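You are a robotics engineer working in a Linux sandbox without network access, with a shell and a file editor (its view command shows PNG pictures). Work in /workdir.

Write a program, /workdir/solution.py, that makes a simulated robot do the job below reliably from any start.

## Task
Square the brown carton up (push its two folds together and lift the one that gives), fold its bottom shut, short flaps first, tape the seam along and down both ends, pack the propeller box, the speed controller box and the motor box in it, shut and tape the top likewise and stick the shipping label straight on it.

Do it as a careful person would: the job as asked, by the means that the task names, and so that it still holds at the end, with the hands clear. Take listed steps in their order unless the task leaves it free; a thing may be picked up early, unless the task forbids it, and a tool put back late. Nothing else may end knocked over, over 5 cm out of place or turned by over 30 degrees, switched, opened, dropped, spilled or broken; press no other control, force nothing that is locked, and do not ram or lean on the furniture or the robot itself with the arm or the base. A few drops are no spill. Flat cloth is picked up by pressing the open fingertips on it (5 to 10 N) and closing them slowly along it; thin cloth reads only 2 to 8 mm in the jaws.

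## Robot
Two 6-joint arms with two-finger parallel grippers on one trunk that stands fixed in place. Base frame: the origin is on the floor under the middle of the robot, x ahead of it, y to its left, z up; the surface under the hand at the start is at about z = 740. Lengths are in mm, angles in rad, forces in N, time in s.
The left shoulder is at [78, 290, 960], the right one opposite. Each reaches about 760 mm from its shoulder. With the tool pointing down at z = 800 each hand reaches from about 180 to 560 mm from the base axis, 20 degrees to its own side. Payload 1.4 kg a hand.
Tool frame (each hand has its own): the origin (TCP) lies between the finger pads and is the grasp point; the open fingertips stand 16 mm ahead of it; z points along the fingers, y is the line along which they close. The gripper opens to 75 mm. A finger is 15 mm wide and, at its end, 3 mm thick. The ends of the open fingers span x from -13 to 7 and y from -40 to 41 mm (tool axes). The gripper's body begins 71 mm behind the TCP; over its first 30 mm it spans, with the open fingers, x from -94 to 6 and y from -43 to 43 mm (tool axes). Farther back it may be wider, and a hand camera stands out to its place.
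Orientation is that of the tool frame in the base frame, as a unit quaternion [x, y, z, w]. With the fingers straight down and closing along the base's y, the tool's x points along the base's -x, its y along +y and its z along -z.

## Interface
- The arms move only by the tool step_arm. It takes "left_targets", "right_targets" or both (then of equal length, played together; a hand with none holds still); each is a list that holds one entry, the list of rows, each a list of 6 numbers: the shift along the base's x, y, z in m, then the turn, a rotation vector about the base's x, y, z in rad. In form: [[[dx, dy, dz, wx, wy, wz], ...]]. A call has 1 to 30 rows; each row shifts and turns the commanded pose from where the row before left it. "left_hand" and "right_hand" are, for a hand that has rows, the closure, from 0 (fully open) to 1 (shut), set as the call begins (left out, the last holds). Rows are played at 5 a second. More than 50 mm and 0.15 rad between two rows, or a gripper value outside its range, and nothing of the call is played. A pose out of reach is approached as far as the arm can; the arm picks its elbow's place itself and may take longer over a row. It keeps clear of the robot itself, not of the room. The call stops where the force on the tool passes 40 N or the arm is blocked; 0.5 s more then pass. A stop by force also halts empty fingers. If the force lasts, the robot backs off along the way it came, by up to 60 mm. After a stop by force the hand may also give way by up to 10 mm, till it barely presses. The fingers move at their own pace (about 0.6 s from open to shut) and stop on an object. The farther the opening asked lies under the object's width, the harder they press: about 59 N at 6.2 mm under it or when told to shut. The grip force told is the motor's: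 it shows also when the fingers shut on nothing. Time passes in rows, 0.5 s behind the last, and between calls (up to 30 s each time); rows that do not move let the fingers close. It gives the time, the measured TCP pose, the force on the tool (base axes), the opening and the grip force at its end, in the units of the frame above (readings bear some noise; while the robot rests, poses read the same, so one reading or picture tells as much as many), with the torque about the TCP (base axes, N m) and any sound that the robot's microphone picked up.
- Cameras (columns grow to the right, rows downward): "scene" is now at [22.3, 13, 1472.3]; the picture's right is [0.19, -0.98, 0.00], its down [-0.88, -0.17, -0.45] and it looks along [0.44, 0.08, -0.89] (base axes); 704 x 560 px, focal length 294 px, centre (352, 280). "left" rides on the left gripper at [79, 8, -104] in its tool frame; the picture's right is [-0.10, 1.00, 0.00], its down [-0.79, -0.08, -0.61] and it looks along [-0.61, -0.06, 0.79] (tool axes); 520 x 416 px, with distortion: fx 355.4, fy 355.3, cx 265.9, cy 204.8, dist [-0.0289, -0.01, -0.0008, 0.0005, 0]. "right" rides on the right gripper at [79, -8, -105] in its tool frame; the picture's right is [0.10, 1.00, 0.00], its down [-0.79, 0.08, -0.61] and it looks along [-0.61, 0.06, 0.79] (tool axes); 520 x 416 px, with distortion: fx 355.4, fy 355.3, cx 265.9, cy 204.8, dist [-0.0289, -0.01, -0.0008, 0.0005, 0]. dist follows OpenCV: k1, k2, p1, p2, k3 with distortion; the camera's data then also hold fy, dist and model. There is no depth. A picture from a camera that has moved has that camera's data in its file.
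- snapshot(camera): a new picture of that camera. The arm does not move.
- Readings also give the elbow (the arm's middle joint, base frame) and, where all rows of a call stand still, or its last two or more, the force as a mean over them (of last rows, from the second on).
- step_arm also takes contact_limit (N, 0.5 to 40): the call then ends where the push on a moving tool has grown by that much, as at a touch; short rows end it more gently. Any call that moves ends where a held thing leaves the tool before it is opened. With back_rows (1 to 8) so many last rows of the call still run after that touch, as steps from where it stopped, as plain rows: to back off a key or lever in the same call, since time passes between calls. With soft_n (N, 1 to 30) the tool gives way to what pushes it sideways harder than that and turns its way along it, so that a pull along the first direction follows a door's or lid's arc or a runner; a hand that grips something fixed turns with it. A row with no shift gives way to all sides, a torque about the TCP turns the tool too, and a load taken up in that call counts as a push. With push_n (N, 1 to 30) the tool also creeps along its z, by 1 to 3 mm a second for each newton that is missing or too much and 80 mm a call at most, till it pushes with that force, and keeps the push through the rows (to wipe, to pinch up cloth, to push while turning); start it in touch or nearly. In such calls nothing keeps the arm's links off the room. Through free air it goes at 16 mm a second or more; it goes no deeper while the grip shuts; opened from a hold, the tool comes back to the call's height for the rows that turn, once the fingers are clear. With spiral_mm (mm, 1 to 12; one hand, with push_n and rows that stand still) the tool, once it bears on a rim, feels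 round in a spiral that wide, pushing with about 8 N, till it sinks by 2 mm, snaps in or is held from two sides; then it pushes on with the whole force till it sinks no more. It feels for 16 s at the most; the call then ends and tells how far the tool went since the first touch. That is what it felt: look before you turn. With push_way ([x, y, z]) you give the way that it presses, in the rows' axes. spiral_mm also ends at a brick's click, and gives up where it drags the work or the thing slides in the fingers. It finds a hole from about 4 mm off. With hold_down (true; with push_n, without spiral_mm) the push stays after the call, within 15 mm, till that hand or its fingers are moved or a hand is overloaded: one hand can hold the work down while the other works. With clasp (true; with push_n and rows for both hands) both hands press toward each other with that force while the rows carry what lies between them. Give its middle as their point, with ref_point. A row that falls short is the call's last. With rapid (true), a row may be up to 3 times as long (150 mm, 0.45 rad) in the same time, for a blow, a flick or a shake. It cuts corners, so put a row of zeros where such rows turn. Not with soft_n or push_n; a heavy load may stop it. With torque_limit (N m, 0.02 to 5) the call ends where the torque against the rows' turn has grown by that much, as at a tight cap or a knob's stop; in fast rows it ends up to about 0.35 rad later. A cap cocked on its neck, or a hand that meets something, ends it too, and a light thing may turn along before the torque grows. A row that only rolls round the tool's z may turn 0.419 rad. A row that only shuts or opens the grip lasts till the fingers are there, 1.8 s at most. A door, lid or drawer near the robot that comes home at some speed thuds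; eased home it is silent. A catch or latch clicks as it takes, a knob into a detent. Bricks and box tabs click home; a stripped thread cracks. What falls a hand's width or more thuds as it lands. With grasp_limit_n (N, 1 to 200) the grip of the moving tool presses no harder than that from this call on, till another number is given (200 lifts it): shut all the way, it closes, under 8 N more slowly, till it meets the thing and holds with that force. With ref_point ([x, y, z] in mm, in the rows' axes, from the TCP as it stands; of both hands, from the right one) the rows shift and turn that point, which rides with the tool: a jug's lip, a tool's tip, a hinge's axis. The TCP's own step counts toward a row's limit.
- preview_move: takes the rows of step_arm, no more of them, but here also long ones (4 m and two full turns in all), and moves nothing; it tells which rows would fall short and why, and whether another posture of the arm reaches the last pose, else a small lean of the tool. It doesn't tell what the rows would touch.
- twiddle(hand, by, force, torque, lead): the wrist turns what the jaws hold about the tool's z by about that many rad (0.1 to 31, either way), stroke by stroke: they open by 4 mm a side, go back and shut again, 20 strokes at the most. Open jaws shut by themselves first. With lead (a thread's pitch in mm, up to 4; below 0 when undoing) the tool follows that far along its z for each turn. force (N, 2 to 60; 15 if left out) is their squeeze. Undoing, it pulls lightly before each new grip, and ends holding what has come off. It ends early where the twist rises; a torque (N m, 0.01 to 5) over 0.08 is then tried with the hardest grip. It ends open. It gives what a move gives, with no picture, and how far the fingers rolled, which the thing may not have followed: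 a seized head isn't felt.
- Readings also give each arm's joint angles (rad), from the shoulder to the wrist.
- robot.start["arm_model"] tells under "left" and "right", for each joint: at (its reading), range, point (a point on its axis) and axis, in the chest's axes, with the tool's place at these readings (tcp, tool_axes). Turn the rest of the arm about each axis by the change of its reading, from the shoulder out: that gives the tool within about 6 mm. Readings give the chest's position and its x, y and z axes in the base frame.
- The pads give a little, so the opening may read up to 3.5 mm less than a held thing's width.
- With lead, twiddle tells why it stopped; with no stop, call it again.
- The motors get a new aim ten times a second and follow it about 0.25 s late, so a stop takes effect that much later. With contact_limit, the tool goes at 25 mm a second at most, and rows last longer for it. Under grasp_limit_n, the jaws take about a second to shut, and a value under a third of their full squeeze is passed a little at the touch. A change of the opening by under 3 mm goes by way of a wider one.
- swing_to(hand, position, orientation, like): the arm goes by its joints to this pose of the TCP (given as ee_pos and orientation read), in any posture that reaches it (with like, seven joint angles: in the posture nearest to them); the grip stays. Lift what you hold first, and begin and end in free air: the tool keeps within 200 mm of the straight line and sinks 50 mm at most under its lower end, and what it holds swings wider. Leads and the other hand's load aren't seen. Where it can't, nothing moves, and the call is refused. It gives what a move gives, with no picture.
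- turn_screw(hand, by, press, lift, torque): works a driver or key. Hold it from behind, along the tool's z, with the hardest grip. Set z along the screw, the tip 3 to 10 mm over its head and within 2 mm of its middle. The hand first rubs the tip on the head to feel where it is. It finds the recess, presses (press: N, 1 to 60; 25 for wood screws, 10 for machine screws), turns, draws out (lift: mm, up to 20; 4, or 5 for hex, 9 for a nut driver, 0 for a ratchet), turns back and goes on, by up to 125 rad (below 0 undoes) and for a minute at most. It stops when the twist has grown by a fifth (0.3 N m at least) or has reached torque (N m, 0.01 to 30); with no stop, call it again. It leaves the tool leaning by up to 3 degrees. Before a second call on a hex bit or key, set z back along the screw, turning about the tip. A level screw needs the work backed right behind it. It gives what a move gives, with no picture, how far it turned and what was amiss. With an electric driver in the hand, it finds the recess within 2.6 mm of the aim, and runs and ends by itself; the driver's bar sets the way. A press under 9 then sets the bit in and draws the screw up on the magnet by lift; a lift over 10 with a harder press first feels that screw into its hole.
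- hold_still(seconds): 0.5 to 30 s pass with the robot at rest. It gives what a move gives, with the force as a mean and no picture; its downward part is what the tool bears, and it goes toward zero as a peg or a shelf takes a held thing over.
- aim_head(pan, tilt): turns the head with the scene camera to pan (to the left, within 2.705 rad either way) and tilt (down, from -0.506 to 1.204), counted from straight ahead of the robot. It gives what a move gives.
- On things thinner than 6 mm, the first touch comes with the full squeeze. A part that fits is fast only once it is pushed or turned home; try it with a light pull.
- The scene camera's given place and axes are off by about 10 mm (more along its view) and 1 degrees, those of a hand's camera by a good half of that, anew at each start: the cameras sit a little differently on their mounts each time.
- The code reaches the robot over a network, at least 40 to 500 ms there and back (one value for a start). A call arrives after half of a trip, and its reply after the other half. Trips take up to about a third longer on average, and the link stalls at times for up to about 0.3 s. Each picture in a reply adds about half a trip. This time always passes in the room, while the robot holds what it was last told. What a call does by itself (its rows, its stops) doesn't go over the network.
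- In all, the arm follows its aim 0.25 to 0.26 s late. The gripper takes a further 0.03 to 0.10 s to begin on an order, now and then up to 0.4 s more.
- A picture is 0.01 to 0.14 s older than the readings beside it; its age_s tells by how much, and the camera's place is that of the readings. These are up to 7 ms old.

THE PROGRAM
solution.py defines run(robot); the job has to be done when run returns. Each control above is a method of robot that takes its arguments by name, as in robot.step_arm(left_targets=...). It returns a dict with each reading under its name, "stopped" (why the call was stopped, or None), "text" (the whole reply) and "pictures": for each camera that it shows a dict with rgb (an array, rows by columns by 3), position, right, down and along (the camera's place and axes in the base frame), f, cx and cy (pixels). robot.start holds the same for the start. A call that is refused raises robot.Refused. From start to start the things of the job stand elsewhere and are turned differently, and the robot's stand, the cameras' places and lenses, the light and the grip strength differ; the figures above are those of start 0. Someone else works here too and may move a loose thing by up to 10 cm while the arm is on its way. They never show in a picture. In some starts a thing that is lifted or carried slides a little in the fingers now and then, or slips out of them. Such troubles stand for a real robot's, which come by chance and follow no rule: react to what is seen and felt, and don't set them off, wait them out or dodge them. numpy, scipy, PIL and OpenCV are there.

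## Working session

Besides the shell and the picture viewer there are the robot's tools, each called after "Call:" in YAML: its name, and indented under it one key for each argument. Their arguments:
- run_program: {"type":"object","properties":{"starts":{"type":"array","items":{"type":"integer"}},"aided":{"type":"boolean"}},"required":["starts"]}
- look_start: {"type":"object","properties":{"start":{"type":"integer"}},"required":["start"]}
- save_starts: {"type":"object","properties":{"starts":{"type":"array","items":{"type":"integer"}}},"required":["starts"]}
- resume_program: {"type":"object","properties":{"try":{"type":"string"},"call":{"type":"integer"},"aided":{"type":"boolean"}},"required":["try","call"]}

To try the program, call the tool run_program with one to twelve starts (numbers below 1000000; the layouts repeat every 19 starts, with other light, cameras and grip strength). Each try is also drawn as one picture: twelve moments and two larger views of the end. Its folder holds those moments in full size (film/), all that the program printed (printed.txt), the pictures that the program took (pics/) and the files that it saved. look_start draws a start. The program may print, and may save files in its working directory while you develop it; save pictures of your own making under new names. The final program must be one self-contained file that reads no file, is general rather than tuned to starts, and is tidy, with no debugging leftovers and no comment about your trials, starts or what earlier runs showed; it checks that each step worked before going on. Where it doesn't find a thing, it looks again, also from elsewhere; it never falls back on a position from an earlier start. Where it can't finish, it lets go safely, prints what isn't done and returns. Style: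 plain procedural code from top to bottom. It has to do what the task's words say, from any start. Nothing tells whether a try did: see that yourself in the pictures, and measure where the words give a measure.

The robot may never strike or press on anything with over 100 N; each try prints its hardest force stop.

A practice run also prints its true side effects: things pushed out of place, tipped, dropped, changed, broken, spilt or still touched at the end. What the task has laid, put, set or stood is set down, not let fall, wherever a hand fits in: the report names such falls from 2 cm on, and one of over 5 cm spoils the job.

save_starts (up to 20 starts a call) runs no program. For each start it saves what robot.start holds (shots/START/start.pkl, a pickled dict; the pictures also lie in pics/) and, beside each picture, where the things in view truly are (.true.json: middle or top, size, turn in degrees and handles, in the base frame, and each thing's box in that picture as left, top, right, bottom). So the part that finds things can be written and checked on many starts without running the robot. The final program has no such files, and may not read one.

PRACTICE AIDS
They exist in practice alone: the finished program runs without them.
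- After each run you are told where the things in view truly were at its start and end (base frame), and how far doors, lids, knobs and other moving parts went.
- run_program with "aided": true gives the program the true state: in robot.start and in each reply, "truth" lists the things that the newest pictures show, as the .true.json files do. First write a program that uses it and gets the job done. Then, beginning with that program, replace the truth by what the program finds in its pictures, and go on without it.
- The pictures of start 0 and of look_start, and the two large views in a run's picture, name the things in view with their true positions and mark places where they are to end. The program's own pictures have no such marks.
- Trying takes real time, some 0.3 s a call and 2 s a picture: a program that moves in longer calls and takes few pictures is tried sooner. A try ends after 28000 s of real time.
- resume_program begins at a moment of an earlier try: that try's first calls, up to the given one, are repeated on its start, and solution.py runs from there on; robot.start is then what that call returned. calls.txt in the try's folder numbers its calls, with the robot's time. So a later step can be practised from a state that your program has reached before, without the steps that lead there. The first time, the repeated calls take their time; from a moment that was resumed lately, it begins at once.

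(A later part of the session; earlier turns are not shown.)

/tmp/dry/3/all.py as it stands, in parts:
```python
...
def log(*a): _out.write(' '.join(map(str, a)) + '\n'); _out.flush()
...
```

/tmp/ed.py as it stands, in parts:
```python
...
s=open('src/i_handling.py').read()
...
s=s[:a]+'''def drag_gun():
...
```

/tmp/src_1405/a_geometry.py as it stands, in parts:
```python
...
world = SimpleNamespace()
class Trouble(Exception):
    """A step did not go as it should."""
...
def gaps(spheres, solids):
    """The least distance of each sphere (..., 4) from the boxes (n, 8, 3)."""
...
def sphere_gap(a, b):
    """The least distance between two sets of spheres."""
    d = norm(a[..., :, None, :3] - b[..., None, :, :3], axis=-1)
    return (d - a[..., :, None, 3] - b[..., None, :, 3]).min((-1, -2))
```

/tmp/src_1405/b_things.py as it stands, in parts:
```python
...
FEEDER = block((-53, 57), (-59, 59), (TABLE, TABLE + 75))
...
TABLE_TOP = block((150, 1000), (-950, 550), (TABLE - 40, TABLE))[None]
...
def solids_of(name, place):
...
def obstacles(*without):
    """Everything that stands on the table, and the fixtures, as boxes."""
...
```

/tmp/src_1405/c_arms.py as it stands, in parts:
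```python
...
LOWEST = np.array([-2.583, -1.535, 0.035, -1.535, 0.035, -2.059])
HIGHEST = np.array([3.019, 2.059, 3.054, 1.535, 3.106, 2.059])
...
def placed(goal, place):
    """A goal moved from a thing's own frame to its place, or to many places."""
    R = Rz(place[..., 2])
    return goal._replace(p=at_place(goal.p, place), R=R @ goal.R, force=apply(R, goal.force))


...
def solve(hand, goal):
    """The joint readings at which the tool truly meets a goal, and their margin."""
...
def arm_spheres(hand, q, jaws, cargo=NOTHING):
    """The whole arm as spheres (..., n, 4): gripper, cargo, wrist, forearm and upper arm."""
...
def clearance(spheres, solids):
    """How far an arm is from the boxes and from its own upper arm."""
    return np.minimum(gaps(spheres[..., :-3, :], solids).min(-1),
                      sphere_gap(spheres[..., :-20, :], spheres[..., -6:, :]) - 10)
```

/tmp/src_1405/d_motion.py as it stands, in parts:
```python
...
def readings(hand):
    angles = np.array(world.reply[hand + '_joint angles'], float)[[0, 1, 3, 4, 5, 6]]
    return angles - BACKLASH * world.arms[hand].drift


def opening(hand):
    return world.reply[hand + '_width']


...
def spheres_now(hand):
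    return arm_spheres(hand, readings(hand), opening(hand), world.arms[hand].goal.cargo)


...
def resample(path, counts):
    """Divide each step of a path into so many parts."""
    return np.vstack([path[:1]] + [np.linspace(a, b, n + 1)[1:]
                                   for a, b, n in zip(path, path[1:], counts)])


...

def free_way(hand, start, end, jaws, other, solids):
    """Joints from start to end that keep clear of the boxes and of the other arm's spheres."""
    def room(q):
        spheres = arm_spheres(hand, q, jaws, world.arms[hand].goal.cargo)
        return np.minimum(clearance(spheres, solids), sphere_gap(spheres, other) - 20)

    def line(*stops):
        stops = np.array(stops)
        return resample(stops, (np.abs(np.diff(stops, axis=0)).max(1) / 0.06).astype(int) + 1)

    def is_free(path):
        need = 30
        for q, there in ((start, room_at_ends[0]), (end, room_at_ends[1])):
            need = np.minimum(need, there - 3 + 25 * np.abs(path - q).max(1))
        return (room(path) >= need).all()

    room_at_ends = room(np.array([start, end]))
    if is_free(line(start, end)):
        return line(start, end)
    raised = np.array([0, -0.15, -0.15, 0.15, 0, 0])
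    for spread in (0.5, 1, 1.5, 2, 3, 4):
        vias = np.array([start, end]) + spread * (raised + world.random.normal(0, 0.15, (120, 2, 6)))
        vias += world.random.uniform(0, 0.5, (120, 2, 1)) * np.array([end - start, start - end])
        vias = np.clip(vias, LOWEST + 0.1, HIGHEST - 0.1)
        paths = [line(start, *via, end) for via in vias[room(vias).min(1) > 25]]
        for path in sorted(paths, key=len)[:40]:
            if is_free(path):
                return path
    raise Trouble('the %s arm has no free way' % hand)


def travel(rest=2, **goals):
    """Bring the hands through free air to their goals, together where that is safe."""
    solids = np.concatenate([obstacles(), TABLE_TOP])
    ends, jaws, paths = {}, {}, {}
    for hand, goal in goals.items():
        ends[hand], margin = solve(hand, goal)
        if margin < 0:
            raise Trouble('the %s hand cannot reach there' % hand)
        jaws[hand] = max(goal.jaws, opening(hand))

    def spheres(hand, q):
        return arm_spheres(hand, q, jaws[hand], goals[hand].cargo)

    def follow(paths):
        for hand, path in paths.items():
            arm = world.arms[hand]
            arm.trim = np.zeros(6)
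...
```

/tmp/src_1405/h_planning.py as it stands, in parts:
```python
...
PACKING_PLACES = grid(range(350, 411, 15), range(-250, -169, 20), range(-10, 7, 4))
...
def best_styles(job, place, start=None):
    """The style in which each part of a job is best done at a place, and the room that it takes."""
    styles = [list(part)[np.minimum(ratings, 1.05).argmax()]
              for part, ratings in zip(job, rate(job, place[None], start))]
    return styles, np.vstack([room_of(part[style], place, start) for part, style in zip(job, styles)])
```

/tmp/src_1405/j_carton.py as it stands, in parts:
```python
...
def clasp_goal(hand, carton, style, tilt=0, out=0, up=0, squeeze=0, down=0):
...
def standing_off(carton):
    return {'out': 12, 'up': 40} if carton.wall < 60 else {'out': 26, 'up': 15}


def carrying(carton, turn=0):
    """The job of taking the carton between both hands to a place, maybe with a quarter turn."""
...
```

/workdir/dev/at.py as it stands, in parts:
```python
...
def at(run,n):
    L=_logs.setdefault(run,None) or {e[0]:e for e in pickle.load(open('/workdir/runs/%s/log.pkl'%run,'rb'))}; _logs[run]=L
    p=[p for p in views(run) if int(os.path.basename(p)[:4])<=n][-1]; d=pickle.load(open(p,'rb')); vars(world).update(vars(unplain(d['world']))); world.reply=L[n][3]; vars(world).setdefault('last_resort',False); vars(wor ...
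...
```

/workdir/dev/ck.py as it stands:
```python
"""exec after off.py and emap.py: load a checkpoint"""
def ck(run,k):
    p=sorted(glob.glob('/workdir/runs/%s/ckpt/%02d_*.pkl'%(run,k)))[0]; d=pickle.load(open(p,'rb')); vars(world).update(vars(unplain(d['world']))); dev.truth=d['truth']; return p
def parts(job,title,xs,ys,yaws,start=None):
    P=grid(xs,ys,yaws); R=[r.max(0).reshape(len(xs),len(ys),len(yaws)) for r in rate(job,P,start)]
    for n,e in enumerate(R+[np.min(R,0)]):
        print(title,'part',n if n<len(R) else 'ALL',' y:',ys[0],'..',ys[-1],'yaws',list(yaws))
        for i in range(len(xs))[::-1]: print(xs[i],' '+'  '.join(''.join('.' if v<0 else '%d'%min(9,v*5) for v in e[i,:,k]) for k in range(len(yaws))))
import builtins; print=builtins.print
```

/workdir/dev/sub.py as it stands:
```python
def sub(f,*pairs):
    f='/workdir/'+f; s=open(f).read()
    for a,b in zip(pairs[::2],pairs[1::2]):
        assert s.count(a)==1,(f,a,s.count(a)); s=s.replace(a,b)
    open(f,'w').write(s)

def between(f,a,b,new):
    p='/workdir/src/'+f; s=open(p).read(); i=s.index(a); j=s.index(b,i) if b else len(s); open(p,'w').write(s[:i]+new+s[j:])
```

```bash
cd /workdir; sed -n 545,640p runs/071_start139/out.txt | cut -c1-260; sed -n 775,800p runs/071_start139/out.txt | cut -c1-260; ls runs/071_start139/views | sed -n 60,90p
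```

```text
 333    FIND scene speed controller box [428.9 227.7  -5. ] q 0.61 err [14.9 -8.3 -1. ]
 333    FIND scene motor box [ 322.3  301.2 -148.5] q 0.70 err [16.3 -7.8 -0.5]
 333    SEEN T3 [ 355.  -129.2    1.6] wall 89 flaps [90 86 90 86  4  2  3  3] q 0.6472464938762712
        TRUE T3 [ 346.3 -126.1    2.4] wall 89 flaps [90 90 90 86  0  0  1  1] known 01101111 res 0.7 err [ 8.7 -3.2 -0.8]
CHECKPOINT step 8 call 334
STEP 8 pack the boxes cpu 102
 334  >> carry packing
      ease max 0.69 at [ 365. -170.   -2.], n>0.7: 0 of 125
      ease max 0.47 at [ 350. -250.  -10.], n>0.7: 0 of 125
      !! stopped in row 12 (left hand): the force on the tool passed its limit at 40 N (the readings are from after the stop); the commanded pose is now the measured one
 335  887 approach r [ 359. -266.  821.] e [-2.5 -1.1 -3.5] [-0.4  0.8 -0.2] F [-0.5 -2.3  3.3] w0
 335  887 approach l [351.   8. 821.] e [23.2 44.8 -0.6] [7.2 4.1 3.4] F [-2.5  3.8  5.6] w0
PRINT pack the boxes: stopped in row 12 (left hand): the force on the tool passed its limit at 40 N (the readings are from after the stop); the commanded pose is now the measured one
 335  >> withdraw
 336  888 withdraw l [374.  53. 821.] e [-0.9 -5.2  3.7] [-0.8 -0.  -0.9] F [ 1.2  0.2 -1.2] w26
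 337  891 withdraw l [345.  75. 875.] e [-4.7  2.  -2.6] [ 0.9  1.3 -0.8] F [ 2.6 -2.4 -2.9] w26
 338  893 withdraw r [ 356. -267.  818.] e [-1.4  0.9 -1.4] [0.1 0.3 0.1] F [ 0.  -0.6  0.9] w26
 339  895 withdraw r [ 347. -296.  878.] e [-3.9  2.9 -0.6] [0.2 0.9 0. ] F [ 0.3 -1.5  1.8] w26
 340  898 park l [ 329.  324. 1000.] e [-3.7  2.9 -0. ] [ 0.9  1.6 -0.5] F [ 1.  -0.4 -0.8] w26
 340  898 park r [ 294. -435. 1000.] e [-3.   0.4 -0.7] [ 0.3  0.9 -0.6] F [0.6 0.  0.1] w26
 343    FIND scene propeller box [ 256.2  138.8 -178.6] q 0.70 err [11.2 -5.2 -0.6]
 343    FIND scene speed controller box [429.  227.9  -4. ] q 0.61 err [15.  -8.1  0. ]
 343    FIND scene motor box [ 322.9  302.4 -148.4] q 0.69 err [16.9 -6.6 -0.4]
 343    SEEN T3 [ 355.1 -129.3    1.5] wall 89 flaps [90 86 89 86  4  2  2  3] q 0.6626103753599374
        TRUE T3 [ 346.3 -126.1    2.4] wall 89 flaps [90 90 90 86  0  0  1  1] known 01101111 res 0.8 err [ 8.8 -3.3 -0.9]
 343  >> carry packing
      ease max 0.70 at [ 365. -170.   -2.], n>0.7: 2 of 125
      ease max 0.46 at [ 350. -250.  -10.], n>0.7: 0 of 125
      !! stopped in row 11 (left hand): the force on the tool passed its limit at 40 N (the readings are from after the stop); the commanded pose is now the measured one
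 344  906 approach r [ 359. -266.  821.] e [-9.3 -5.5 -3.6] [-1.2  2.6 -0.6] F [-0.4 -2.3  3.4] w0
 344  906 approach l [351.   8. 821.] e [29.6 65.9 -0.2] [10.7  6.2  4.9] F [-2.5  3.5  5.9] w0
PRINT pack the boxes: stopped in row 11 (left hand): the force on the tool passed its limit at 40 N (the readings are from after the stop); the commanded pose is now the measured one
 344  >> withdraw
 345  908 withdraw l [381.  74. 821.] e [-2.2 -7.   3.4] [-1.2  0.4 -1.3] F [ 1.7  0.2 -1.9] w26
 346  910 withdraw l [353.  93. 877.] e [-6.9  3.7 -5.4] [ 1.   2.6 -0.8] F [ 3.  -3.3 -4. ] w26
 347  912 withdraw r [ 347. -273.  817.] e [-0.4  0.9 -0.4] [-0.  -0.   0.2] F [-0.1 -0.8  1. ] w26
 348  915 withdraw r [ 339. -300.  878.] e [ 0.6 -0.7  4.1] [ 0.1  0.2 -0.7] F [ 0.3  1.1 -2.4] w26
 349  918 park l [ 329.  324. 1000.] e [-7.5  8.  -1.4] [ 1.2  2.  -0.3] F [ 1.5 -3.2  0.7] w26
 349  918 park r [ 294. -435. 1000.] e [-0.9 -2.6  1.6] [-0.7  0.8 -0.9] F [ 0.5  0.  -1.3] w26
 352    FIND scene propeller box [ 256.2  139.  -178.8] q 0.70 err [11.2 -5.  -0.8]
 352    FIND scene speed controller box [428.6 228.   -4.5] q 0.61 err [14.6 -8.  -0.5]
 352    FIND scene motor box [ 322.9  301.6 -148.5] q 0.69 err [16.9 -7.4 -0.5]
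 352    SEEN T3 [ 355.2 -129.3    1.5] wall 89 flaps [90 86 89 86  4  2  2  3] q 0.6745802503990884
        TRUE T3 [ 346.3 -126.1    2.4] wall 89 flaps [90 90 90 86  0  0  1  1] known 01101111 res 0.8 err [ 8.8 -3.3 -0.9]
 352  >> carry packing
      ease max 0.72 at [ 365. -190.   -6.], n>0.7: 3 of 125
      ease max 0.46 at [ 350. -250.  -10.], n>0.7: 0 of 125
      !! stopped in row 12 (left hand): the force on the tool passed its limit at 40 N (the readings are from after the stop); the commanded pose is now the measured one
 353  926 approach r [ 359. -266.  821.] e [-1.2  2.4 -1.5] [-0.5  1.1 -0.1] F [-0.5 -2.3  3.3] w0
 353  926 approach l [352.   8. 821.] e [23.  43.6  0.5] [7.2 3.5 3.6] F [-2.6  3.8  5.6] w0
PRINT pack the boxes: stopped in row 12 (left hand): the force on the tool passed its limit at 40 N (the readings are from after the stop); the commanded pose is now the measured one
 353  >> withdraw
 354  928 withdraw l [375.  51. 822.] e [-1.  -2.3  3.3] [-0.4  0.3 -0.7] F [ 2.6 -1.9 -3.7] w26
 355  930 withdraw l [345.  73. 875.] e [-6.4  2.4 -2.6] [ 1.   1.6 -0.8] F [ 3.7 -3.  -4.1] w26
 356  932 withdraw r [ 357. -264.  820.] e [-2.4  0.5 -1.2] [0.1 0.3 0. ] F [ 0.1 -0.1  0.3] w26
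 357  935 withdraw r [ 348. -292.  880.] e [-2.7  0.8  0.3] [ 0.1  0.8 -0.1] F [ 0.5 -0.2  0.2] w26
 358  938 park l [ 329.  324. 1000.] e [-6.6  3.  -3.9] [ 1.   2.4 -0.4] F [ 1.1 -0.5  1.8] w26
 358  938 park r [ 294. -435. 1000.] e [-3.3 -0.2 -1.5] [-0.1  1.  -0.8] F [0.5 0.2 0.6] w26
 361    FIND scene propeller box [ 256.2  139.  -178.8] q 0.70 err [11.2 -5.  -0.8]
 361    FIND scene speed controller box [428.5 228.1  -4. ] q 0.62 err [14.5 -7.9  0. ]
 361    FIND scene motor box [ 322.4  301.5 -148.5] q 0.69 err [16.4 -7.5 -0.5]
 361    SEEN T3 [ 355.2 -129.4    1.5] wall 89 flaps [90 86 89 86  4  3  1  2] q 0.6582397900748855
        TRUE T3 [ 346.3 -126.1    2.4] wall 89 flaps [90 90 90 86  0  0  1  1] known 01101111 res 0.9 err [ 8.9 -3.4 -0.8]
 361  >> carry packing
      ease max 0.73 at [ 350. -170.   -2.], n>0.7: 6 of 125
      ease max 0.46 at [ 350. -250.  -10.], n>0.7: 0 of 125
      !! stopped in row 11 (left hand): the force on the tool passed its limit at 40 N (the readings are from after the stop); the commanded pose is now the measured one
 362  946 approach r [ 359. -266.  821.] e [-3.  -3.8 -1.1] [-0.6  0.9 -0.4] F [-0.5 -2.3  3.3] w0
 362  946 approach l [352.   8. 821.] e [29.3 49.2 -0.3] [8.1 3.9 4.3] F [-2.6  3.7  5.7] w0
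PRINT pack the boxes: stopped in row 11 (left hand): the force on the tool passed its limit at 40 N (the readings are from after the stop); the commanded pose is now the measured one
 362  >> withdraw
 363  948 withdraw l [381.  57. 821.] e [-1.3 -3.9  4. ] [-0.6  0.2 -1. ] F [ 2.5 -1.4 -3.4] w26
 364  950 withdraw l [351.  78. 875.] e [-5.6  1.9 -1.5] [ 0.7  1.5 -1. ] F [ 3.7 -3.3 -4.8] w26
 365  952 withdraw r [ 355. -270.  820.] e [-0.3  0.9 -0.6] [0.  0.  0.3] F [-0.1 -0.7  1. ] w26
 366  954 withdraw r [ 346. -298.  880.] e [-2.8  1.2 -0.2] [ 0.1  0.9 -0.2] F [ 0.4 -0.4  0.4] w26
 367  958 park l [ 329.  324. 1000.] e [-5.6  4.5  2.2] [ 1.2  1.1 -0.2] F [ 1.2 -1.2 -2.1] w26
 367  958 park r [ 294. -435. 1000.] e [-2.9 -0.6 -0.7] [-0.   1.2 -0.6] F [0.7 0.  0. ] w26
 370    FIND scene propeller box [ 256.2  139.  -178.8] q 0.70 err [11.2 -5.  -0.8]
 370    FIND scene speed controller box [428.5 228.1  -4.2] q 0.62 err [14.5 -7.9 -0.2]
 370    FIND scene motor box [ 322.9  302.4 -148.4] q 0.69 err [16.9 -6.6 -0.4]
 370    SEEN T3 [ 355.2 -129.4    1.5] wall 90 flaps [90 86 89 86  4  2  1  2] q 0.6567751929412031
        TRUE T3 [ 346.3 -126.1    2.4] wall 89 flaps [90 90 90 86  0  0  1  1] known 01101111 res 0.9 err [ 8.9 -3.3 -0.8]
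 370  >> carry packing
      ease max 0.74 at [ 350. -170.   -2.], n>0.7: 6 of 125
      ease max 0.46 at [ 350. -250.  -10.], n>0.7: 0 of 125
 371  966 approach r [ 359. -266.  821.] e [ 1.3  0.3 -0.5] [-0.2  0.1 -0. ] F [-0.1 -0.9  1.3] w0
 371  966 approach l [351.   8. 821.] e [-3.2  0.4 -0.9] [ 0.3  0.7 -0.3] F [ 1.8 -1.5 -1.7] w0
 373  968 work l [352.  -8. 806.] e [-1.6  2.8 -2.6] [0.4 0.3 0.1] F [ 0.5 -0.9 -0.8] w0
 373  968 work r [ 358. -250.  806.] e [ 0.6 -0.4 -0.5] [ 0.1  0.4 -0.1] F [ 0.2  0.3 -0.4] w0
 374  970 settle l [352.  -8. 806.] e [ 1.7 -2.4  2. ] [-0.2 -0.3  0.2] F [-1.1  1.8  2. ] w0
 375  971 settle l [352.  -8. 806.] e [ 1.  -1.4  0.8] [-0.3 -0.   0.1] F [-0.7  0.9  1. ] w0
 376  973 work l [352. -18. 806.] e [ 1.4 -3.6  5.1] [-0.8 -0.5 -0.2] F [ 0.8 -1.5 -1.2] w0
 376  973 work r [ 358. -240.  806.] e [-1.   0.2 -0.4] [0.2 0.5 0. ] F [ 0.3  1.3 -0.5] w0
 377  975 work l [352. -18. 806.] e [ 0.8 -3.3  4.4] [-0.8 -0.2 -0.1] F [ 0.9 -4.9 -1.1] w0
 377  975 work r [ 358. -240.  806.] e [-1.4  0.3 -0.1] [ 0.   0.2 -0.3] F [-0.1  4.5 -0. ] w0
 378  978 work l [384. -99. 806.] e [ 4.2 -1.6  4.2] [-1.4 -0.9  0.5] F [-1.5 -3.5  0.2] w0
 467 1205 let_go l [295. 150. 764.] e [-2.3  0.  -1.8] [0.2 0.4 0.3] F [0.1 1.1 2.2] w75
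 468 1208 put l [298. 169. 836.] e [-0.9 -0.7 -0.1] [ 0.2  0.1 -0.2] F [0.4 1.2 1.9] w75
      << relocate True
 469 1212 park l [ 329.  324. 1000.] e [-1.3  3.2 -0.3] [0.2 0.2 0.2] F [ 0.3 -1.6  0.2] w75
 470    FIND scene motor box [ 292.6  150.7 -100.2] q 0.65 err [13.6 -4.3 -0.2]
      GRASP motor box right ease 1.21 [ 293.  151. -100.] [ -0. -13. 770.] [ 0.  0. -1.]
 470  >> pick motor box right
 472 1222 come_over r [280. 153. 845.] e [-1.9  2.8 -3.1] [0.2 0.3 0.1] F [ 0.3 -0.4  0.7] w75
 473    FIND right motor box [ 291.8  154.1 -100.4] q 0.91 err [12.8 -0.9 -0.4]
      !! right hand : row 7 (row 7: the arm would meet the robot's body; short by 8.0 mm and 0.0 rad)
 474 1225 pick r [279. 156. 770.] e [-0.9 -0.8 14.6] [-0.1  0.3  0.1] F [ 0.5  0.6 -1.6] w75
PRINT pack the boxes: the right hand could not follow its way
 474  >> withdraw
 475 1227 withdraw l [ 328.  327. 1001.] e [-0.3  2.4  0.5] [ 0.2  0.  -0.2] F [ 0.2 -1.2 -0.3] w75
 476 1230 withdraw l [ 315.  326. 1070.] e [ 0.2  2.7 -0.1] [ 0.3  0.1 -0.2] F [ 0.1 -1.2  0.2] w75
      !! right hand : row 1 (row 1: the arm would meet the robot's body; short by 4.0 mm and 0.0 rad)
 477 1231 withdraw r [278. 155. 783.] e [-0.3  0.1 -0.1] [ 0.   0.1 -0. ] F [ 0.  -0.   0.1] w75
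PRINT pack the boxes: the right hand could not follow its way
 477  >> withdraw
 478 1232 withdraw l [ 315.  328. 1070.] e [-0.1  2.6 -0.5] [ 0.2  0.1 -0.2] F [ 0.2 -1.3  0.5] w75
 479 1234 withdraw l [ 315.  328. 1070.] e [ 0.3  2.7 -0.7] [ 0.2  0.2 -0.2] F [ 0.1 -1.4  0.7] w75
 480 1236 withdraw r [278. 155. 783.] e [-0.2 -0.6 -0.5] [-0.1  0.  -0. ] F [-0.   0.   0.1] w75
 481 1238 withdraw r [278. 155. 853.] e [0.3 0.8 2. ] [ 0.   0.1 -0. ] F [ 0.1  0.4 -0.5] w75
 483 1246 park r [ 294. -435. 1000.] e [1.4 1.2 2.9] [-0.3  0.7  0.2] F [-0.2 -2.  -2.5] w75
 485 1255 park l [ 329.  324. 1000.] e [-1.2  2.4 -1.3] [-0.   0.3  0.2] F [ 0.2 -1.4  0.8] w75
 488    FIND scene motor box [ 292.9  150.9 -100.2] q 0.62 err [13.9 -4.1 -0.2]
0229_scene.pkl
0230_scene.pkl
0232_right.pkl
0242_scene.pkl
0292_scene.pkl
0295_scene.pkl
0305_scene.pkl
0307_scene.pkl
0319_scene.pkl
0321_scene.pkl
0333_scene.pkl
0343_scene.pkl
0352_scene.pkl
0361_scene.pkl
0370_scene.pkl
0372_scene.pkl
0382_scene.pkl
0383_scene.pkl
0384_scene.pkl
0387_right.pkl
0400_scene.pkl
0402_right.pkl
0409_scene.pkl
0418_right.pkl
0420_scene.pkl
0421_scene.pkl
0422_scene.pkl
0424_left.pkl
0436_scene.pkl
0438_right.pkl
0445_scene.pkl
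```

```bash
cd /workdir; cat > /tmp/a.py <<'E'
exec(open('/workdir/dev/at.py').read())
import sys
def print(*a,**k): sys.stdout.write(' '.join(str(x) for x in a)+'\n')
run='071_start139'
for n in (335,344,353,362):
    e=at(run,n); q=readings('left'); S=arm_spheres('left',q,0.0)
    so=solids_of('label feeder',world.places['label feeder'])
    print(n,[ (gaps(S[:6],s[None]).round()).tolist() for s in so], S[0].round())
e=at(run,335); print(e[2].keys() if hasattr(e[2],'keys') else e[2])
rows=np.array(e[2]['left_targets'][0]); 
e0=at(run,334); p=np.array(e0[3]['left_ee_pos']); print(p)
print((p+np.cumsum(rows[:,:3]*1000,0)).round())
print(at(run,335)[3]['text'][700:2000])
print(FEEDER, solids_of('label feeder',world.places['label feeder']).round())
E
python3 /tmp/a.py; ls runs/071_start139/film; grep -n feeder runs/071_start139/out.txt | head
```

```text
335 [[4.0, 6.0, 14.0, 18.0, 24.0, 31.0], [2.0, 4.0, 13.0, 15.0, 23.0, 27.0]] [372.  55. 824.   7.]
344 [[3.0, 4.0, 14.0, 16.0, 25.0, 29.0], [2.0, 4.0, 14.0, 16.0, 25.0, 29.0]] [379.  76. 825.   7.]
353 [[5.0, 7.0, 15.0, 19.0, 25.0, 32.0], [3.0, 4.0, 14.0, 16.0, 23.0, 28.0]] [372.  53. 825.   7.]
362 [[2.0, 4.0, 13.0, 16.0, 23.0, 29.0], [2.0, 3.0, 13.0, 15.0, 23.0, 27.0]] [378.  59. 824.   7.]
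dict_keys(['right_targets', 'left_targets', 'right_hand', 'grasp_limit_n', 'left_hand'])
[313.4 329.5 996.1]
[[324. 317. 978.]
 [347. 293. 954.]
 [366. 266. 931.]
 [380. 235. 909.]
 [389. 203. 888.]
 [392. 169. 868.]
 [389. 134. 850.]
 [379.  99. 835.]
 [363.  66. 823.]
 [339.  35. 815.]
 [327.  23. 812.]
 [327.  23. 812.]
 [327.  23. 812.]]
e tool's z of: [2.443, -1.745]
chest position: [-0.0, -0.0, 960.1]
chest axes: [[1.0, 0.0, 0.0], [0.0, 1.0, 0.0], [0.0, 0.0, 1.0]]
head pan, tilt: [-0.3, 1.082]
stops so far: 1, the hardest at 40 N
stopped in row 12 (left hand): the force on the tool passed its limit at 40 N (the readings are from after the stop); the commanded pose is now the measured one
[[-53. -59. 740.]
 [-53. -59. 815.]
 [-53.  59. 740.]
 [-53.  59. 815.]
 [ 57. -59. 740.]
 [ 57. -59. 815.]
 [ 57.  59. 740.]
 [ 57.  59. 815.]] [[[398.   6. 740.]
  [398.   6. 815.]
  [354. 115. 740.]
  [354. 115. 815.]
  [500.  47. 740.]
  [500.  47. 815.]
  [456. 156. 740.]
  [456. 156. 815.]]

 [[359.  21. 815.]
  [359.  21. 815.]
  [337.  77. 815.]
  [337.  77. 815.]
  [452.  59. 815.]
  [452.  59. 815.]
  [429. 114. 815.]
  [429. 114. 815.]]]
00_0s.png
01_339s.png
02_766s.png
03_990s.png
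04_1212s.png
05_1333s.png
06_1463s.png
07_1542s.png
08_1700s.png
09_1768s.png
10_1809s.png
11_1858s.png
6:   6    FIND scene label feeder [454.   74.   21.9] q 0.78 err [ 41.  -12.   -0.1]
40:  64    FIND scene label feeder [424.9  80.   21.9] q 0.78 err [11.9 -6.  -0.1]
1050: 651    FIND scene label feeder [424.3  80.3  21.2] q 0.76 err [11.3 -5.7 -1.8]
1054: 652    FIND scene label feeder [424.2  79.6  21.2] q 0.79 err [11.2 -6.4 -1.8]
1056: 654    FIND scene label feeder [423.6  80.   21.6] q 0.38 err [10.6 -6.  -1.4]
```

```bash
cd /workdir; cat > /tmp/a.py <<'E'
exec(open('/workdir/dev/at.py').read())
import sys
def print(*a,**k): sys.stdout.write(' '.join(str(x) for x in a)+'\n')
run='071_start139'
at(run,334)
c=world.carton
places=PACKING_PLACES
for n in (334,):
    st=best_styles(carrying(c),np.array([350,-250,-10.]),c.place)[0]; print(st)
    g=placed(clasp_goal('left',c,st[0],**standing_off(c)),c.place); print(g.p)
    end=solve('left',g)[0]; start=readings('left')
    solids=np.concatenate([obstacles(),TABLE_TOP])
    for jaws in (0,26,52):
        path=free_way('left',start,end,jaws,spheres_now('right'),solids)
        S=arm_spheres('left',path,jaws)
        print(jaws,opening('left'),len(path),clearance(S,solids).round().tolist(), np.abs(path-end).max(1).round(2).tolist())
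        print(gaps(S,solids_of('label feeder',world.places['label feeder'])).min(-1).round().tolist())
E
python3 /tmp/a.py
```

```text
[(np.int64(0), 0, 35), (np.int64(0), 15, 35), None]
[360.2   7.  822.2]
0 52.5 15 [76.0, 83.0, 91.0, 100.0, 109.0, 119.0, 112.0, 92.0, 74.0, 61.0, 49.0, 38.0, 27.0, 16.0, 9.0] [0.78, 0.73, 0.67, 0.61, 0.56, 0.5, 0.45, 0.39, 0.34, 0.28, 0.22, 0.17, 0.11, 0.06, 0.0]
[260.0, 235.0, 210.0, 184.0, 159.0, 135.0, 112.0, 92.0, 74.0, 61.0, 49.0, 38.0, 27.0, 16.0, 9.0]
26 52.5 15 [76.0, 83.0, 91.0, 100.0, 109.0, 119.0, 110.0, 92.0, 72.0, 56.0, 44.0, 32.0, 20.0, 9.0, -2.0] [0.78, 0.73, 0.67, 0.61, 0.56, 0.5, 0.45, 0.39, 0.34, 0.28, 0.22, 0.17, 0.11, 0.06, 0.0]
[251.0, 226.0, 202.0, 177.0, 154.0, 131.0, 110.0, 92.0, 72.0, 56.0, 44.0, 32.0, 20.0, 9.0, -2.0]
52 52.5 15 [76.0, 83.0, 91.0, 100.0, 109.0, 119.0, 110.0, 95.0, 73.0, 52.0, 38.0, 25.0, 13.0, 2.0, -4.0] [0.78, 0.73, 0.67, 0.61, 0.56, 0.5, 0.45, 0.39, 0.34, 0.28, 0.22, 0.17, 0.11, 0.06, 0.0]
[242.0, 218.0, 194.0, 171.0, 149.0, 128.0, 110.0, 95.0, 73.0, 52.0, 38.0, 25.0, 13.0, 2.0, -4.0]
```

```bash
cd /workdir; cat dev/dall.sh; cat > /tmp/a.py <<'E'
exec(open('/workdir/dev/at.py').read())
import sys
def print(*a,**k): sys.stdout.write(' '.join(str(x) for x in a)+'\n')
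run='071_start139'
at(run,334)
c=world.carton
for st in [(0,p,l) for p in (15,30,45,0) for l in (35,50)]:
    g=placed(clasp_goal('left',c,st,**standing_off(c)),c.place); 
    if abs(g.p[0]-351)>1.5: continue
    print(st,g.p, g.R[:,2])
    end=solve('left',g)[0]; start=readings('left')
    solids=np.concatenate([obstacles(),TABLE_TOP])
    for jaws in (0,26,52):
        path=free_way('left',start,end,jaws,spheres_now('right'),solids)
        S=arm_spheres('left',path,jaws)
        print(jaws,len(path),clearance(S,solids).round().tolist(), np.abs(path-end).max(1).round(2).tolist())
        print('   shut',gaps(arm_spheres('left',path,0),solids_of('label feeder',world.places['label feeder'])).min(-1).round().tolist())
E
python3 /tmp/a.py
```

```text
#!/bin/bash
# dall.sh seed layouts...
export OMP_NUM_THREADS=1 OPENBLAS_NUM_THREADS=1; seed=$1; shift; printf '%s\n' "$@" | xargs -P2 -I{} python3 /workdir/dev/dry3.py {} $seed 2>&1 | cut -c1-230
```

```bash
cd /workdir; sed -i 's/    if abs(g.p\[0\]-351)>1.5: continue/    if abs(g.R[0,2]-0.6)>0.2: continue/' /tmp/a.py; python3 /tmp/a.py; cat dev/dry3.py | head -120
```

```text
(0, 30, 35) [360.2   7.  822.2] [ 0.4 -0.6 -0.7]
0 25 [76.0, 81.0, 87.0, 93.0, 100.0, 105.0, 110.0, 116.0, 122.0, 118.0, 103.0, 90.0, 77.0, 66.0, 57.0, 50.0, 44.0, 37.0, 32.0, 27.0, 22.0, 17.0, 12.0, 8.0, 8.0] [1.42, 1.36, 1.3, 1.24, 1.18, 1.12, 1.06, 1.0, 0.94, 0.89, 0.83, 0.77, 0.71, 0.65, 0.59, 0.53, 0.47, 0.41, 0.35, 0.3, 0.24, 0.18, 0.12, 0.06, 0.0]
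   shut [260.0, 245.0, 229.0, 213.0, 196.0, 180.0, 164.0, 148.0, 133.0, 118.0, 103.0, 90.0, 77.0, 66.0, 57.0, 50.0, 44.0, 37.0, 32.0, 27.0, 22.0, 17.0, 12.0, 8.0, 8.0]
26 25 [76.0, 81.0, 87.0, 93.0, 100.0, 105.0, 110.0, 116.0, 122.0, 113.0, 99.0, 87.0, 76.0, 67.0, 56.0, 46.0, 39.0, 33.0, 27.0, 22.0, 16.0, 11.0, 6.0, 2.0, -2.0] [1.42, 1.36, 1.3, 1.24, 1.18, 1.12, 1.06, 1.0, 0.94, 0.89, 0.83, 0.77, 0.71, 0.65, 0.59, 0.53, 0.47, 0.41, 0.35, 0.3, 0.24, 0.18, 0.12, 0.06, 0.0]
   shut [260.0, 245.0, 229.0, 213.0, 196.0, 180.0, 164.0, 148.0, 133.0, 118.0, 103.0, 90.0, 77.0, 66.0, 57.0, 50.0, 44.0, 37.0, 32.0, 27.0, 22.0, 17.0, 12.0, 8.0, 8.0]
52 25 [76.0, 81.0, 87.0, 93.0, 100.0, 105.0, 110.0, 116.0, 122.0, 109.0, 96.0, 86.0, 77.0, 70.0, 57.0, 45.0, 35.0, 29.0, 23.0, 16.0, 11.0, 5.0, 0.0, -4.0, -5.0] [1.42, 1.36, 1.3, 1.24, 1.18, 1.12, 1.06, 1.0, 0.94, 0.89, 0.83, 0.77, 0.71, 0.65, 0.59, 0.53, 0.47, 0.41, 0.35, 0.3, 0.24, 0.18, 0.12, 0.06, 0.0]
   shut [260.0, 245.0, 229.0, 213.0, 196.0, 180.0, 164.0, 148.0, 133.0, 118.0, 103.0, 90.0, 77.0, 66.0, 57.0, 50.0, 44.0, 37.0, 32.0, 27.0, 22.0, 17.0, 12.0, 8.0, 8.0]
(0, 45, 35) [360.2   7.  822.2] [ 0.6 -0.6 -0.6]
0 31 [76.0, 82.0, 89.0, 97.0, 105.0, 112.0, 119.0, 126.0, 133.0, 140.0, 148.0, 147.0, 139.0, 131.0, 124.0, 118.0, 112.0, 106.0, 101.0, 96.0, 92.0, 88.0, 84.0, 70.0, 59.0, 49.0, 39.0, 29.0, 20.0, 13.0, 8.0] [1.78, 1.72, 1.66, 1.6, 1.54, 1.48, 1.42, 1.36, 1.3, 1.24, 1.18, 1.12, 1.06, 1.01, 0.95, 0.89, 0.83, 0.77, 0.71, 0.65, 0.59, 0.53, 0.47, 0.41, 0.35, 0.29, 0.23, 0.18, 0.12, 0.06, 0.0]
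   shut [260.0, 248.0, 236.0, 224.0, 212.0, 200.0, 190.0, 179.0, 170.0, 162.0, 155.0, 147.0, 139.0, 131.0, 124.0, 118.0, 112.0, 106.0, 101.0, 96.0, 92.0, 88.0, 84.0, 70.0, 59.0, 49.0, 39.0, 29.0, 20.0, 13.0, 8.0]
26 31 [76.0, 81.0, 86.0, 92.0, 98.0, 102.0, 107.0, 112.0, 118.0, 124.0, 116.0, 103.0, 92.0, 81.0, 71.0, 62.0, 55.0, 47.0, 39.0, 34.0, 29.0, 25.0, 20.0, 16.0, 13.0, 10.0, 7.0, 4.0, 2.0, 0.0, -1.0] [1.78, 1.72, 1.66, 1.6, 1.54, 1.48, 1.42, 1.36, 1.3, 1.25, 1.19, 1.13, 1.07, 1.01, 0.95, 0.89, 0.83, 0.77, 0.71, 0.65, 0.59, 0.53, 0.47, 0.42, 0.36, 0.3, 0.24, 0.18, 0.12, 0.06, 0.0]
   shut [260.0, 247.0, 233.0, 219.0, 205.0, 191.0, 177.0, 163.0, 150.0, 136.0, 123.0, 110.0, 97.0, 85.0, 74.0, 63.0, 54.0, 47.0, 41.0, 37.0, 32.0, 28.0, 24.0, 20.0, 17.0, 14.0, 11.0, 9.0, 7.0, 6.0, 8.0]
52 31 [76.0, 81.0, 86.0, 92.0, 98.0, 102.0, 107.0, 112.0, 118.0, 122.0, 110.0, 98.0, 87.0, 78.0, 69.0, 62.0, 57.0, 50.0, 40.0, 32.0, 26.0, 21.0, 17.0, 13.0, 9.0, 5.0, 2.0, -1.0, -3.0, -5.0, -7.0] [1.78, 1.72, 1.66, 1.6, 1.54, 1.48, 1.42, 1.36, 1.3, 1.25, 1.19, 1.13, 1.07, 1.01, 0.95, 0.89, 0.83, 0.77, 0.71, 0.65, 0.59, 0.53, 0.47, 0.42, 0.36, 0.3, 0.24, 0.18, 0.12, 0.06, 0.0]
   shut [260.0, 247.0, 233.0, 219.0, 205.0, 191.0, 177.0, 163.0, 150.0, 136.0, 123.0, 110.0, 97.0, 85.0, 74.0, 63.0, 54.0, 47.0, 41.0, 37.0, 32.0, 28.0, 24.0, 20.0, 17.0, 14.0, 11.0, 9.0, 7.0, 6.0, 8.0]
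(0, 45, 50) [360.2   6.4 822.2] [ 0.5 -0.7 -0.5]
0 36 [76.0, 89.0, 102.0, 107.0, 112.0, 118.0, 125.0, 130.0, 135.0, 140.0, 145.0, 150.0, 154.0, 155.0, 148.0, 138.0, 129.0, 121.0, 113.0, 107.0, 101.0, 96.0, 91.0, 86.0, 81.0, 77.0, 73.0, 69.0, 60.0, 50.0, 41.0, 33.0, 25.0, 18.0, 12.0, 7.0] [2.05, 2.01, 1.97, 1.91, 1.85, 1.79, 1.73, 1.67, 1.61, 1.55, 1.49, 1.43, 1.37, 1.31, 1.25, 1.19, 1.13, 1.07, 1.01, 0.95, 0.89, 0.83, 0.77, 0.72, 0.66, 0.6, 0.54, 0.48, 0.42, 0.36, 0.3, 0.24, 0.18, 0.12, 0.06, 0.0]
   shut [260.0, 274.0, 293.0, 280.0, 267.0, 254.0, 241.0, 228.0, 216.0, 203.0, 191.0, 180.0, 169.0, 158.0, 148.0, 138.0, 129.0, 121.0, 113.0, 107.0, 101.0, 96.0, 91.0, 86.0, 81.0, 77.0, 73.0, 69.0, 60.0, 50.0, 41.0, 33.0, 25.0, 18.0, 12.0, 7.0]
26 36 [76.0, 84.0, 92.0, 100.0, 109.0, 118.0, 128.0, 136.0, 145.0, 154.0, 152.0, 148.0, 135.0, 122.0, 107.0, 93.0, 79.0, 71.0, 63.0, 57.0, 51.0, 45.0, 40.0, 34.0, 30.0, 25.0, 20.0, 16.0, 13.0, 9.0, 6.0, 3.0, 1.0, -1.0, -2.0, -2.0] [2.05, 1.99, 1.93, 1.87, 1.81, 1.76, 1.7, 1.64, 1.58, 1.52, 1.46, 1.4, 1.34, 1.29, 1.24, 1.18, 1.13, 1.07, 1.01, 0.95, 0.89, 0.83, 0.77, 0.71, 0.65, 0.59, 0.53, 0.48, 0.42, 0.36, 0.3, 0.24, 0.18, 0.12, 0.06, 0.0]
   shut [260.0, 248.0, 235.0, 223.0, 211.0, 199.0, 188.0, 178.0, 169.0, 161.0, 154.0, 149.0, 135.0, 121.0, 107.0, 94.0, 81.0, 74.0, 68.0, 62.0, 56.0, 50.0, 45.0, 40.0, 35.0, 31.0, 26.0, 23.0, 19.0, 16.0, 13.0, 10.0, 8.0, 7.0, 7.0, 7.0]
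52 36 [76.0, 83.0, 90.0, 97.0, 105.0, 114.0, 121.0, 128.0, 136.0, 141.0, 145.0, 136.0, 127.0, 119.0, 112.0, 106.0, 102.0, 96.0, 88.0, 81.0, 76.0, 72.0, 70.0, 68.0, 60.0, 52.0, 44.0, 37.0, 29.0, 23.0, 16.0, 10.0, 4.0, -2.0, -7.0, -5.0] [2.05, 1.99, 1.93, 1.87, 1.81, 1.75, 1.7, 1.64, 1.58, 1.52, 1.46, 1.4, 1.34, 1.28, 1.22, 1.16, 1.1, 1.04, 0.98, 0.92, 0.86, 0.8, 0.74, 0.68, 0.63, 0.57, 0.51, 0.46, 0.4, 0.34, 0.28, 0.23, 0.17, 0.11, 0.06, 0.0]
   shut [260.0, 250.0, 240.0, 229.0, 219.0, 209.0, 199.0, 189.0, 180.0, 169.0, 157.0, 146.0, 135.0, 125.0, 116.0, 107.0, 100.0, 94.0, 89.0, 85.0, 83.0, 81.0, 79.0, 78.0, 70.0, 63.0, 55.0, 48.0, 41.0, 35.0, 29.0, 23.0, 18.0, 13.0, 9.0, 7.0]
"""dry3.py layout [seed]: whole job with ideal arms and eyes; log /tmp/dry/N/out.txt, map /tmp/dry/N/map.png"""
import sys,pickle,os,glob,time,numpy as np
s0=int(sys.argv[1]); seed=int(sys.argv[2]) if len(sys.argv)>2 else 0; D='/tmp/dry/%d'%s0; os.makedirs(D,exist_ok=True); os.chdir(D); STOP=99
exec(compile(''.join(open(f).read() for f in sorted(glob.glob('/workdir/src/*.py'))+['/workdir/dev/overlay.py','/workdir/dev/x2.py','/workdir/dev/top.py']),'all','exec'))
open('all.py','w').write(''.join(open(f).read() for f in sorted(glob.glob('/workdir/src/*.py'))+['/workdir/dev/overlay.py','/workdir/dev/x2.py']))
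dev.dry=True; st=pickle.load(open('/workdir/shots/%d/start.pkl'%s0,'rb')); rng=np.random.default_rng(seed); maps=[]
class Robot:
    class Refused(Exception): pass
    def __init__(s): s.start=st; s.r=dict(st)
    def step_arm(s,**k):
        s.r['time']+=.2*max(len(k.get(h+'_targets',[[]])[0]) for h in HANDS)+1; dev.n+=1
        return dict(s.r,heard='rip, rip, rip, snap')
    def __getattr__(s,n): return lambda **k: dict(s.r)
start(Robot()); world.last_resort=False; world.shunned=[]; dev.width={}; dev.bad=[]
def readings(h): return world.arms[h].wanted
def opening(h): g=world.arms[h].goal; return max(g.jaws,g.cargo.width-1.5,dev.width.get(h,0))
_pick=pick
def pick(name,hand,grasp):
    dev.last=name; dev.width[hand]=holding(name,grasp).cargo.width-1.5; _pick(name,hand,grasp); dev.width={}
def take(camera): dev.views+=1; return SimpleNamespace(camera=camera)
def find(view,name,near=None,least=0): return near
def find_carton(view,beliefs):
    world.quality=0; c=beliefs[0]; maps.append(topmap(world.places,c,title=str(dev.n),k=.28))
    return c._replace(place=c.place+rng.normal(0,1,3)*[4,4,1.5]*(seed>0))
def make_sure_of_carton(): pass
def check_tape(v): pass
def lies_in_carton(*a): return True
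def white_share(*a): return 0
def label_on_carton(*a): return ZERO
_p2=play
def play(paths,goals,rest):
    n=max(len(p) for p in paths.values()); S={h:arm_spheres(h,paths[h][np.minimum(np.arange(n),len(paths[h])-1),:6],max(goals[h].jaws,goals[h].cargo.width),goals[h].cargo) if h in paths else spheres_now(h)[None] for h in HANDS}
    _p2(paths,goals,rest); out=[]
    for h in paths:
        for name,so in [(n,solids_of(n,p)) for n,p in world.places.items()]+[('fix',FIXTURES)]:
            g=gaps(S[h][:,:-2],so).min()
            if g<6 and name!=getattr(dev,'last',0): out.append('%s-%s %.0f'%(h[0],name,g))
        for name,so in (('carton',carton_slabs(world.carton)),('table',TABLE_TOP)):
            g=gaps(S[h][:,4:-2],so).min()
            if g<0: log('         near',h[0],name,'%.0f'%g,np.unravel_index(gaps(S[h][:,4:-2],so).argmin(),S[h][:,4:-2].shape[:2])[1]+4)
    g=sphere_gap(S['left'],S['right']).min()
    if g<10: out.append('arms %.0f'%g)
    if out: log('         HIT',*out); dev.bad+=out
pl,cp=pickle.load(open('/workdir/dev/layouts.pkl','rb'))[s0]; world.places=dict(pl); world.carton=Carton(cp,FLAT,2.0,np.zeros(8)); world.right=min(pl['tape gun'][1]-290,-750)
world.front=max(obstacles('leaflet')[len(FIXTURES):].reshape(-1,3)[:,0].min(),190)
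if seed:
    for h in HANDS: world.arms[h].errors=rng.normal(0,1,24)*ARM_ERRORS
t=time.time(); res='OK'; maps.append(topmap(world.places,world.carton,title='start',k=.28))
for k,(name,step) in list(enumerate(STEPS))[1:]:
    log('STEP',k,name)
    try: step()
    except Exception as e: log(traceback.format_exc()); res='FAIL %s: %r'%(name,e); pickle.dump(plain(world),open('world.pkl','wb')); break
_out.flush(); T=open('out.txt').read()
sys.stdout.write('%d %s cpu %.0f sim %.0f calls %d views %d carries %d picks %d %s\n'%(s0,res,time.time()-t,world.reply['time'],dev.n,dev.views,T.count('>> carry'),T.count('>> pick'),sorted(set(dev.bad))[:6]))
maps.append(topmap(world.places,world.carton,[spheres_now(h) for h in HANDS],title='end',k=.28)); maps+=[maps[0]*0]*(-len(maps)%5)
cv2.imwrite('map.png',np.vstack([np.hstack(maps[i:i+5]) for i in range(0,len(maps),5)])[...,::-1])
```

```bash
cd /workdir; cp -r src /tmp/src_1510; cat > /tmp/e.py <<'E'
exec(open('/workdir/dev/sub.py').read())
s=open('src/d_motion.py').read()
a=s.index('def free_way('); b=s.index('def travel(')
new='''def free_way(hand, start, end, jaws, other, solids):
    """Joints from start to end that keep clear of the boxes and of the other arm's spheres."""
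    def room(q):
        spheres = np.array([arm_spheres(hand, q, width, world.arms[hand].goal.cargo) for width in jaws])
        return np.minimum(clearance(spheres, solids), sphere_gap(spheres, other) - 20)

    def line(*stops):
        stops = np.array(stops)
        return resample(stops, (np.abs(np.diff(stops, axis=0)).max(1) / 0.06).astype(int) + 1)

    def widening(path):
        """How fast the room grows away from the ends (mm per rad), until there is enough of it."""
        rooms = room(path)
        rates = [(rooms - there[:, None] + 3) / (np.abs(path - q).max(1) + 1e-6)
                 for q, there in zip((start, end), room_at_ends.T)]
        return np.max(rates, 0)[rooms < 30].min(initial=1000)

    room_at_ends = room(np.array([start, end]))
    best, raised = line(start, end), np.array([0, -0.15, -0.15, 0.15, 0, 0])
    rate = widening(best)
    for spread, enough in ((0.5, 75), (1, 65), (1.5, 50), (2, 35), (3, 25), (4, 25)):
        if rate >= enough:
            break
        vias = np.array([start, end]) + spread * (raised + world.random.normal(0, 0.15, (120, 2, 6)))
        vias += world.random.uniform(0, 0.5, (120, 2, 1)) * np.array([end - start, start - end])
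        vias = np.clip(vias, LOWEST + 0.1, HIGHEST - 0.1)
        paths = [line(start, *via, end) for via in vias[room(vias).min((0, 2)) > 25]]
        for path in sorted(paths, key=len)[:40]:
            if rate < enough:
                rate, best = max((rate, best), (widening(path), path), key=lambda found: found[0])
    if rate < 25:
        raise Trouble('the %s arm has no free way' % hand)
    return best


'''
s=s[:a]+new+s[b:]
s=s.replace("jaws[hand] = max(goal.jaws, opening(hand))","jaws[hand] = {goal.jaws or goal.cargo.width, opening(hand)}")
s=s.replace("return arm_spheres(hand, q, jaws[hand], goals[hand].cargo)","return arm_spheres(hand, q, max(jaws[hand]), goals[hand].cargo)")
open('src/d_motion.py','w').write(s)
E
python3 /tmp/e.py; grep -n "free_way" dev/*.py | head; cat dev/x2.py | head -30
```

```text
dev/final_v1.py:559:def free_way(hand, start, end, jaws, other, solids):
dev/final_v1.py:622:        paths[hand] = free_way(hand, world.arms[hand].wanted, ends[hand], jaws[hand], other, solids)


def fmt(c): return 'T%d %s wall %.0f flaps %s' % (c.turns, np.round(c.place, 1), c.wall, np.round(c.flaps).astype(int))
def print(*a): log('PRINT', *a)
_survey = survey
def survey():
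    v = _survey(); log('%4d    SEEN' % dev.n, fmt(world.carton), 'q', np.array(world.quality))
    if dev.dry: return v
    c, known, res = true_carton(dev.truth_carton, world.carton)
    if c: log('        TRUE', fmt(c), 'known', ''.join('01'[int(k)] for k in known), 'res %.1f' % res, 'err', world.carton.place - c.place)
    return v
_take2 = take
def take(camera):
    v = _take2(camera)
    if camera == 'scene': dev.truth_carton = dev.seen
    return v
_find = find
def find(view, name, near=None, least=0.35):
    p = _find(view, name, near, least); t = true_place(name) if {'tape gun': 'red tape gun', 'leaflet': 'carton leaflet'}.get(name, name) in dev.seen else None
    if not dev.dry and (sys._getframe(1).f_code.co_name != 'survey' or p is None or (t is not None and has_moved(p, t, 90))):
        log('%4d    FIND' % dev.n, view.camera, name, p, 'q %.2f' % np.ravel(world.quality)[0], 'err', None if p is None or t is None else np.r_[(p - t)[:2], wrap(p[2] - t[2])])
    return p
def traced(name):
    f = globals()[name]
    def g(*a, **k):
        log('%4d  >> %s' % (dev.n, name), *[x.__name__ if callable(x) else x for x in a if isinstance(x, (str, int, float)) or callable(x) or (isinstance(x, np.ndarray) and x.shape == (3,))])
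        r = f(*a, **k)
        if r is not None: log('      << %s' % name, r)
        return r
    globals()[name] = g
```

```bash
cd /workdir; python3 - <<'E'
s=open('dev/dry3.py').read()
s=s.replace("pl,cp=pickle.load","""_fw=free_way
def free_way(hand,start,end,jaws,other,solids):
    t=time.time(); p=_fw(hand,start,end,jaws,other,solids); n0=int(np.abs(end-start).max()/0.06)+2
    if len(p)!=n0 or time.time()-t>0.3:
        f=sys._getframe(2); log('WAY',hand,f.f_code.co_name,f.f_back.f_code.co_name,n0,len(p),'%.1fs'%(time.time()-t))
    return p
pl,cp=pickle.load""",1)
open('dev/dry3.py','w').write(s)
E
time dev/dall.sh 3 6 7 10 16; grep -h WAY /tmp/dry/{6,7,10,16}/out.txt | awk '{k=$2" "$3" "$4; n[k]++; a[k]+=$5; b[k]+=$6; t[k]+=$7} END {for(k in n) print k, n[k], a[k]/n[k], b[k]/n[k], t[k]/n[k]}' | sort
```

```text
7 OK cpu 120 sim 1245 calls 409 views 59 carries 12 picks 10 ['l-label feeder -6', 'l-label feeder -7', 'l-label feeder 3']
6 OK cpu 128 sim 1246 calls 412 views 61 carries 12 picks 10 ['l-fix -0', 'l-fix 2', 'l-label feeder -12', 'l-label feeder -7', 'l-label feeder 0']
16 OK cpu 114 sim 1233 calls 402 views 60 carries 11 picks 10 ['arms 10', 'l-label feeder -5', 'l-label feeder -7', 'l-label feeder 4']
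10 OK cpu 130 sim 1213 calls 398 views 57 carries 12 picks 9 ['l-label feeder -10', 'l-label feeder -6', 'l-label feeder 1', 'r-label feeder 1']
left approach carry 7 25.4286 27 0.114286
left approach square_up 3 29 30.3333 0.133333
left park carry 2 17 18.5 0
left park lookouts 8 17.625 19.875 0.125
left park square_up 2 30 31 0.1
left put g 4 19.5 22.25 0.575
left tape_along_seam tape_seam 6 18.1667 19.1667 0.15
right approach carry 1 14 15 0.1
right approach hold_flaps_down 3 35.3333 36.3333 0.166667
right approach pack_box 6 28.5 31.5 0.383333
right come_over pick 7 28 29 0.1
right park lookouts 5 25.4 26.4 0.1
right put g 12 37.5 39.8333 0.55
real	4m10.925s
user	7m54.520s
sys	0m6.068s
```

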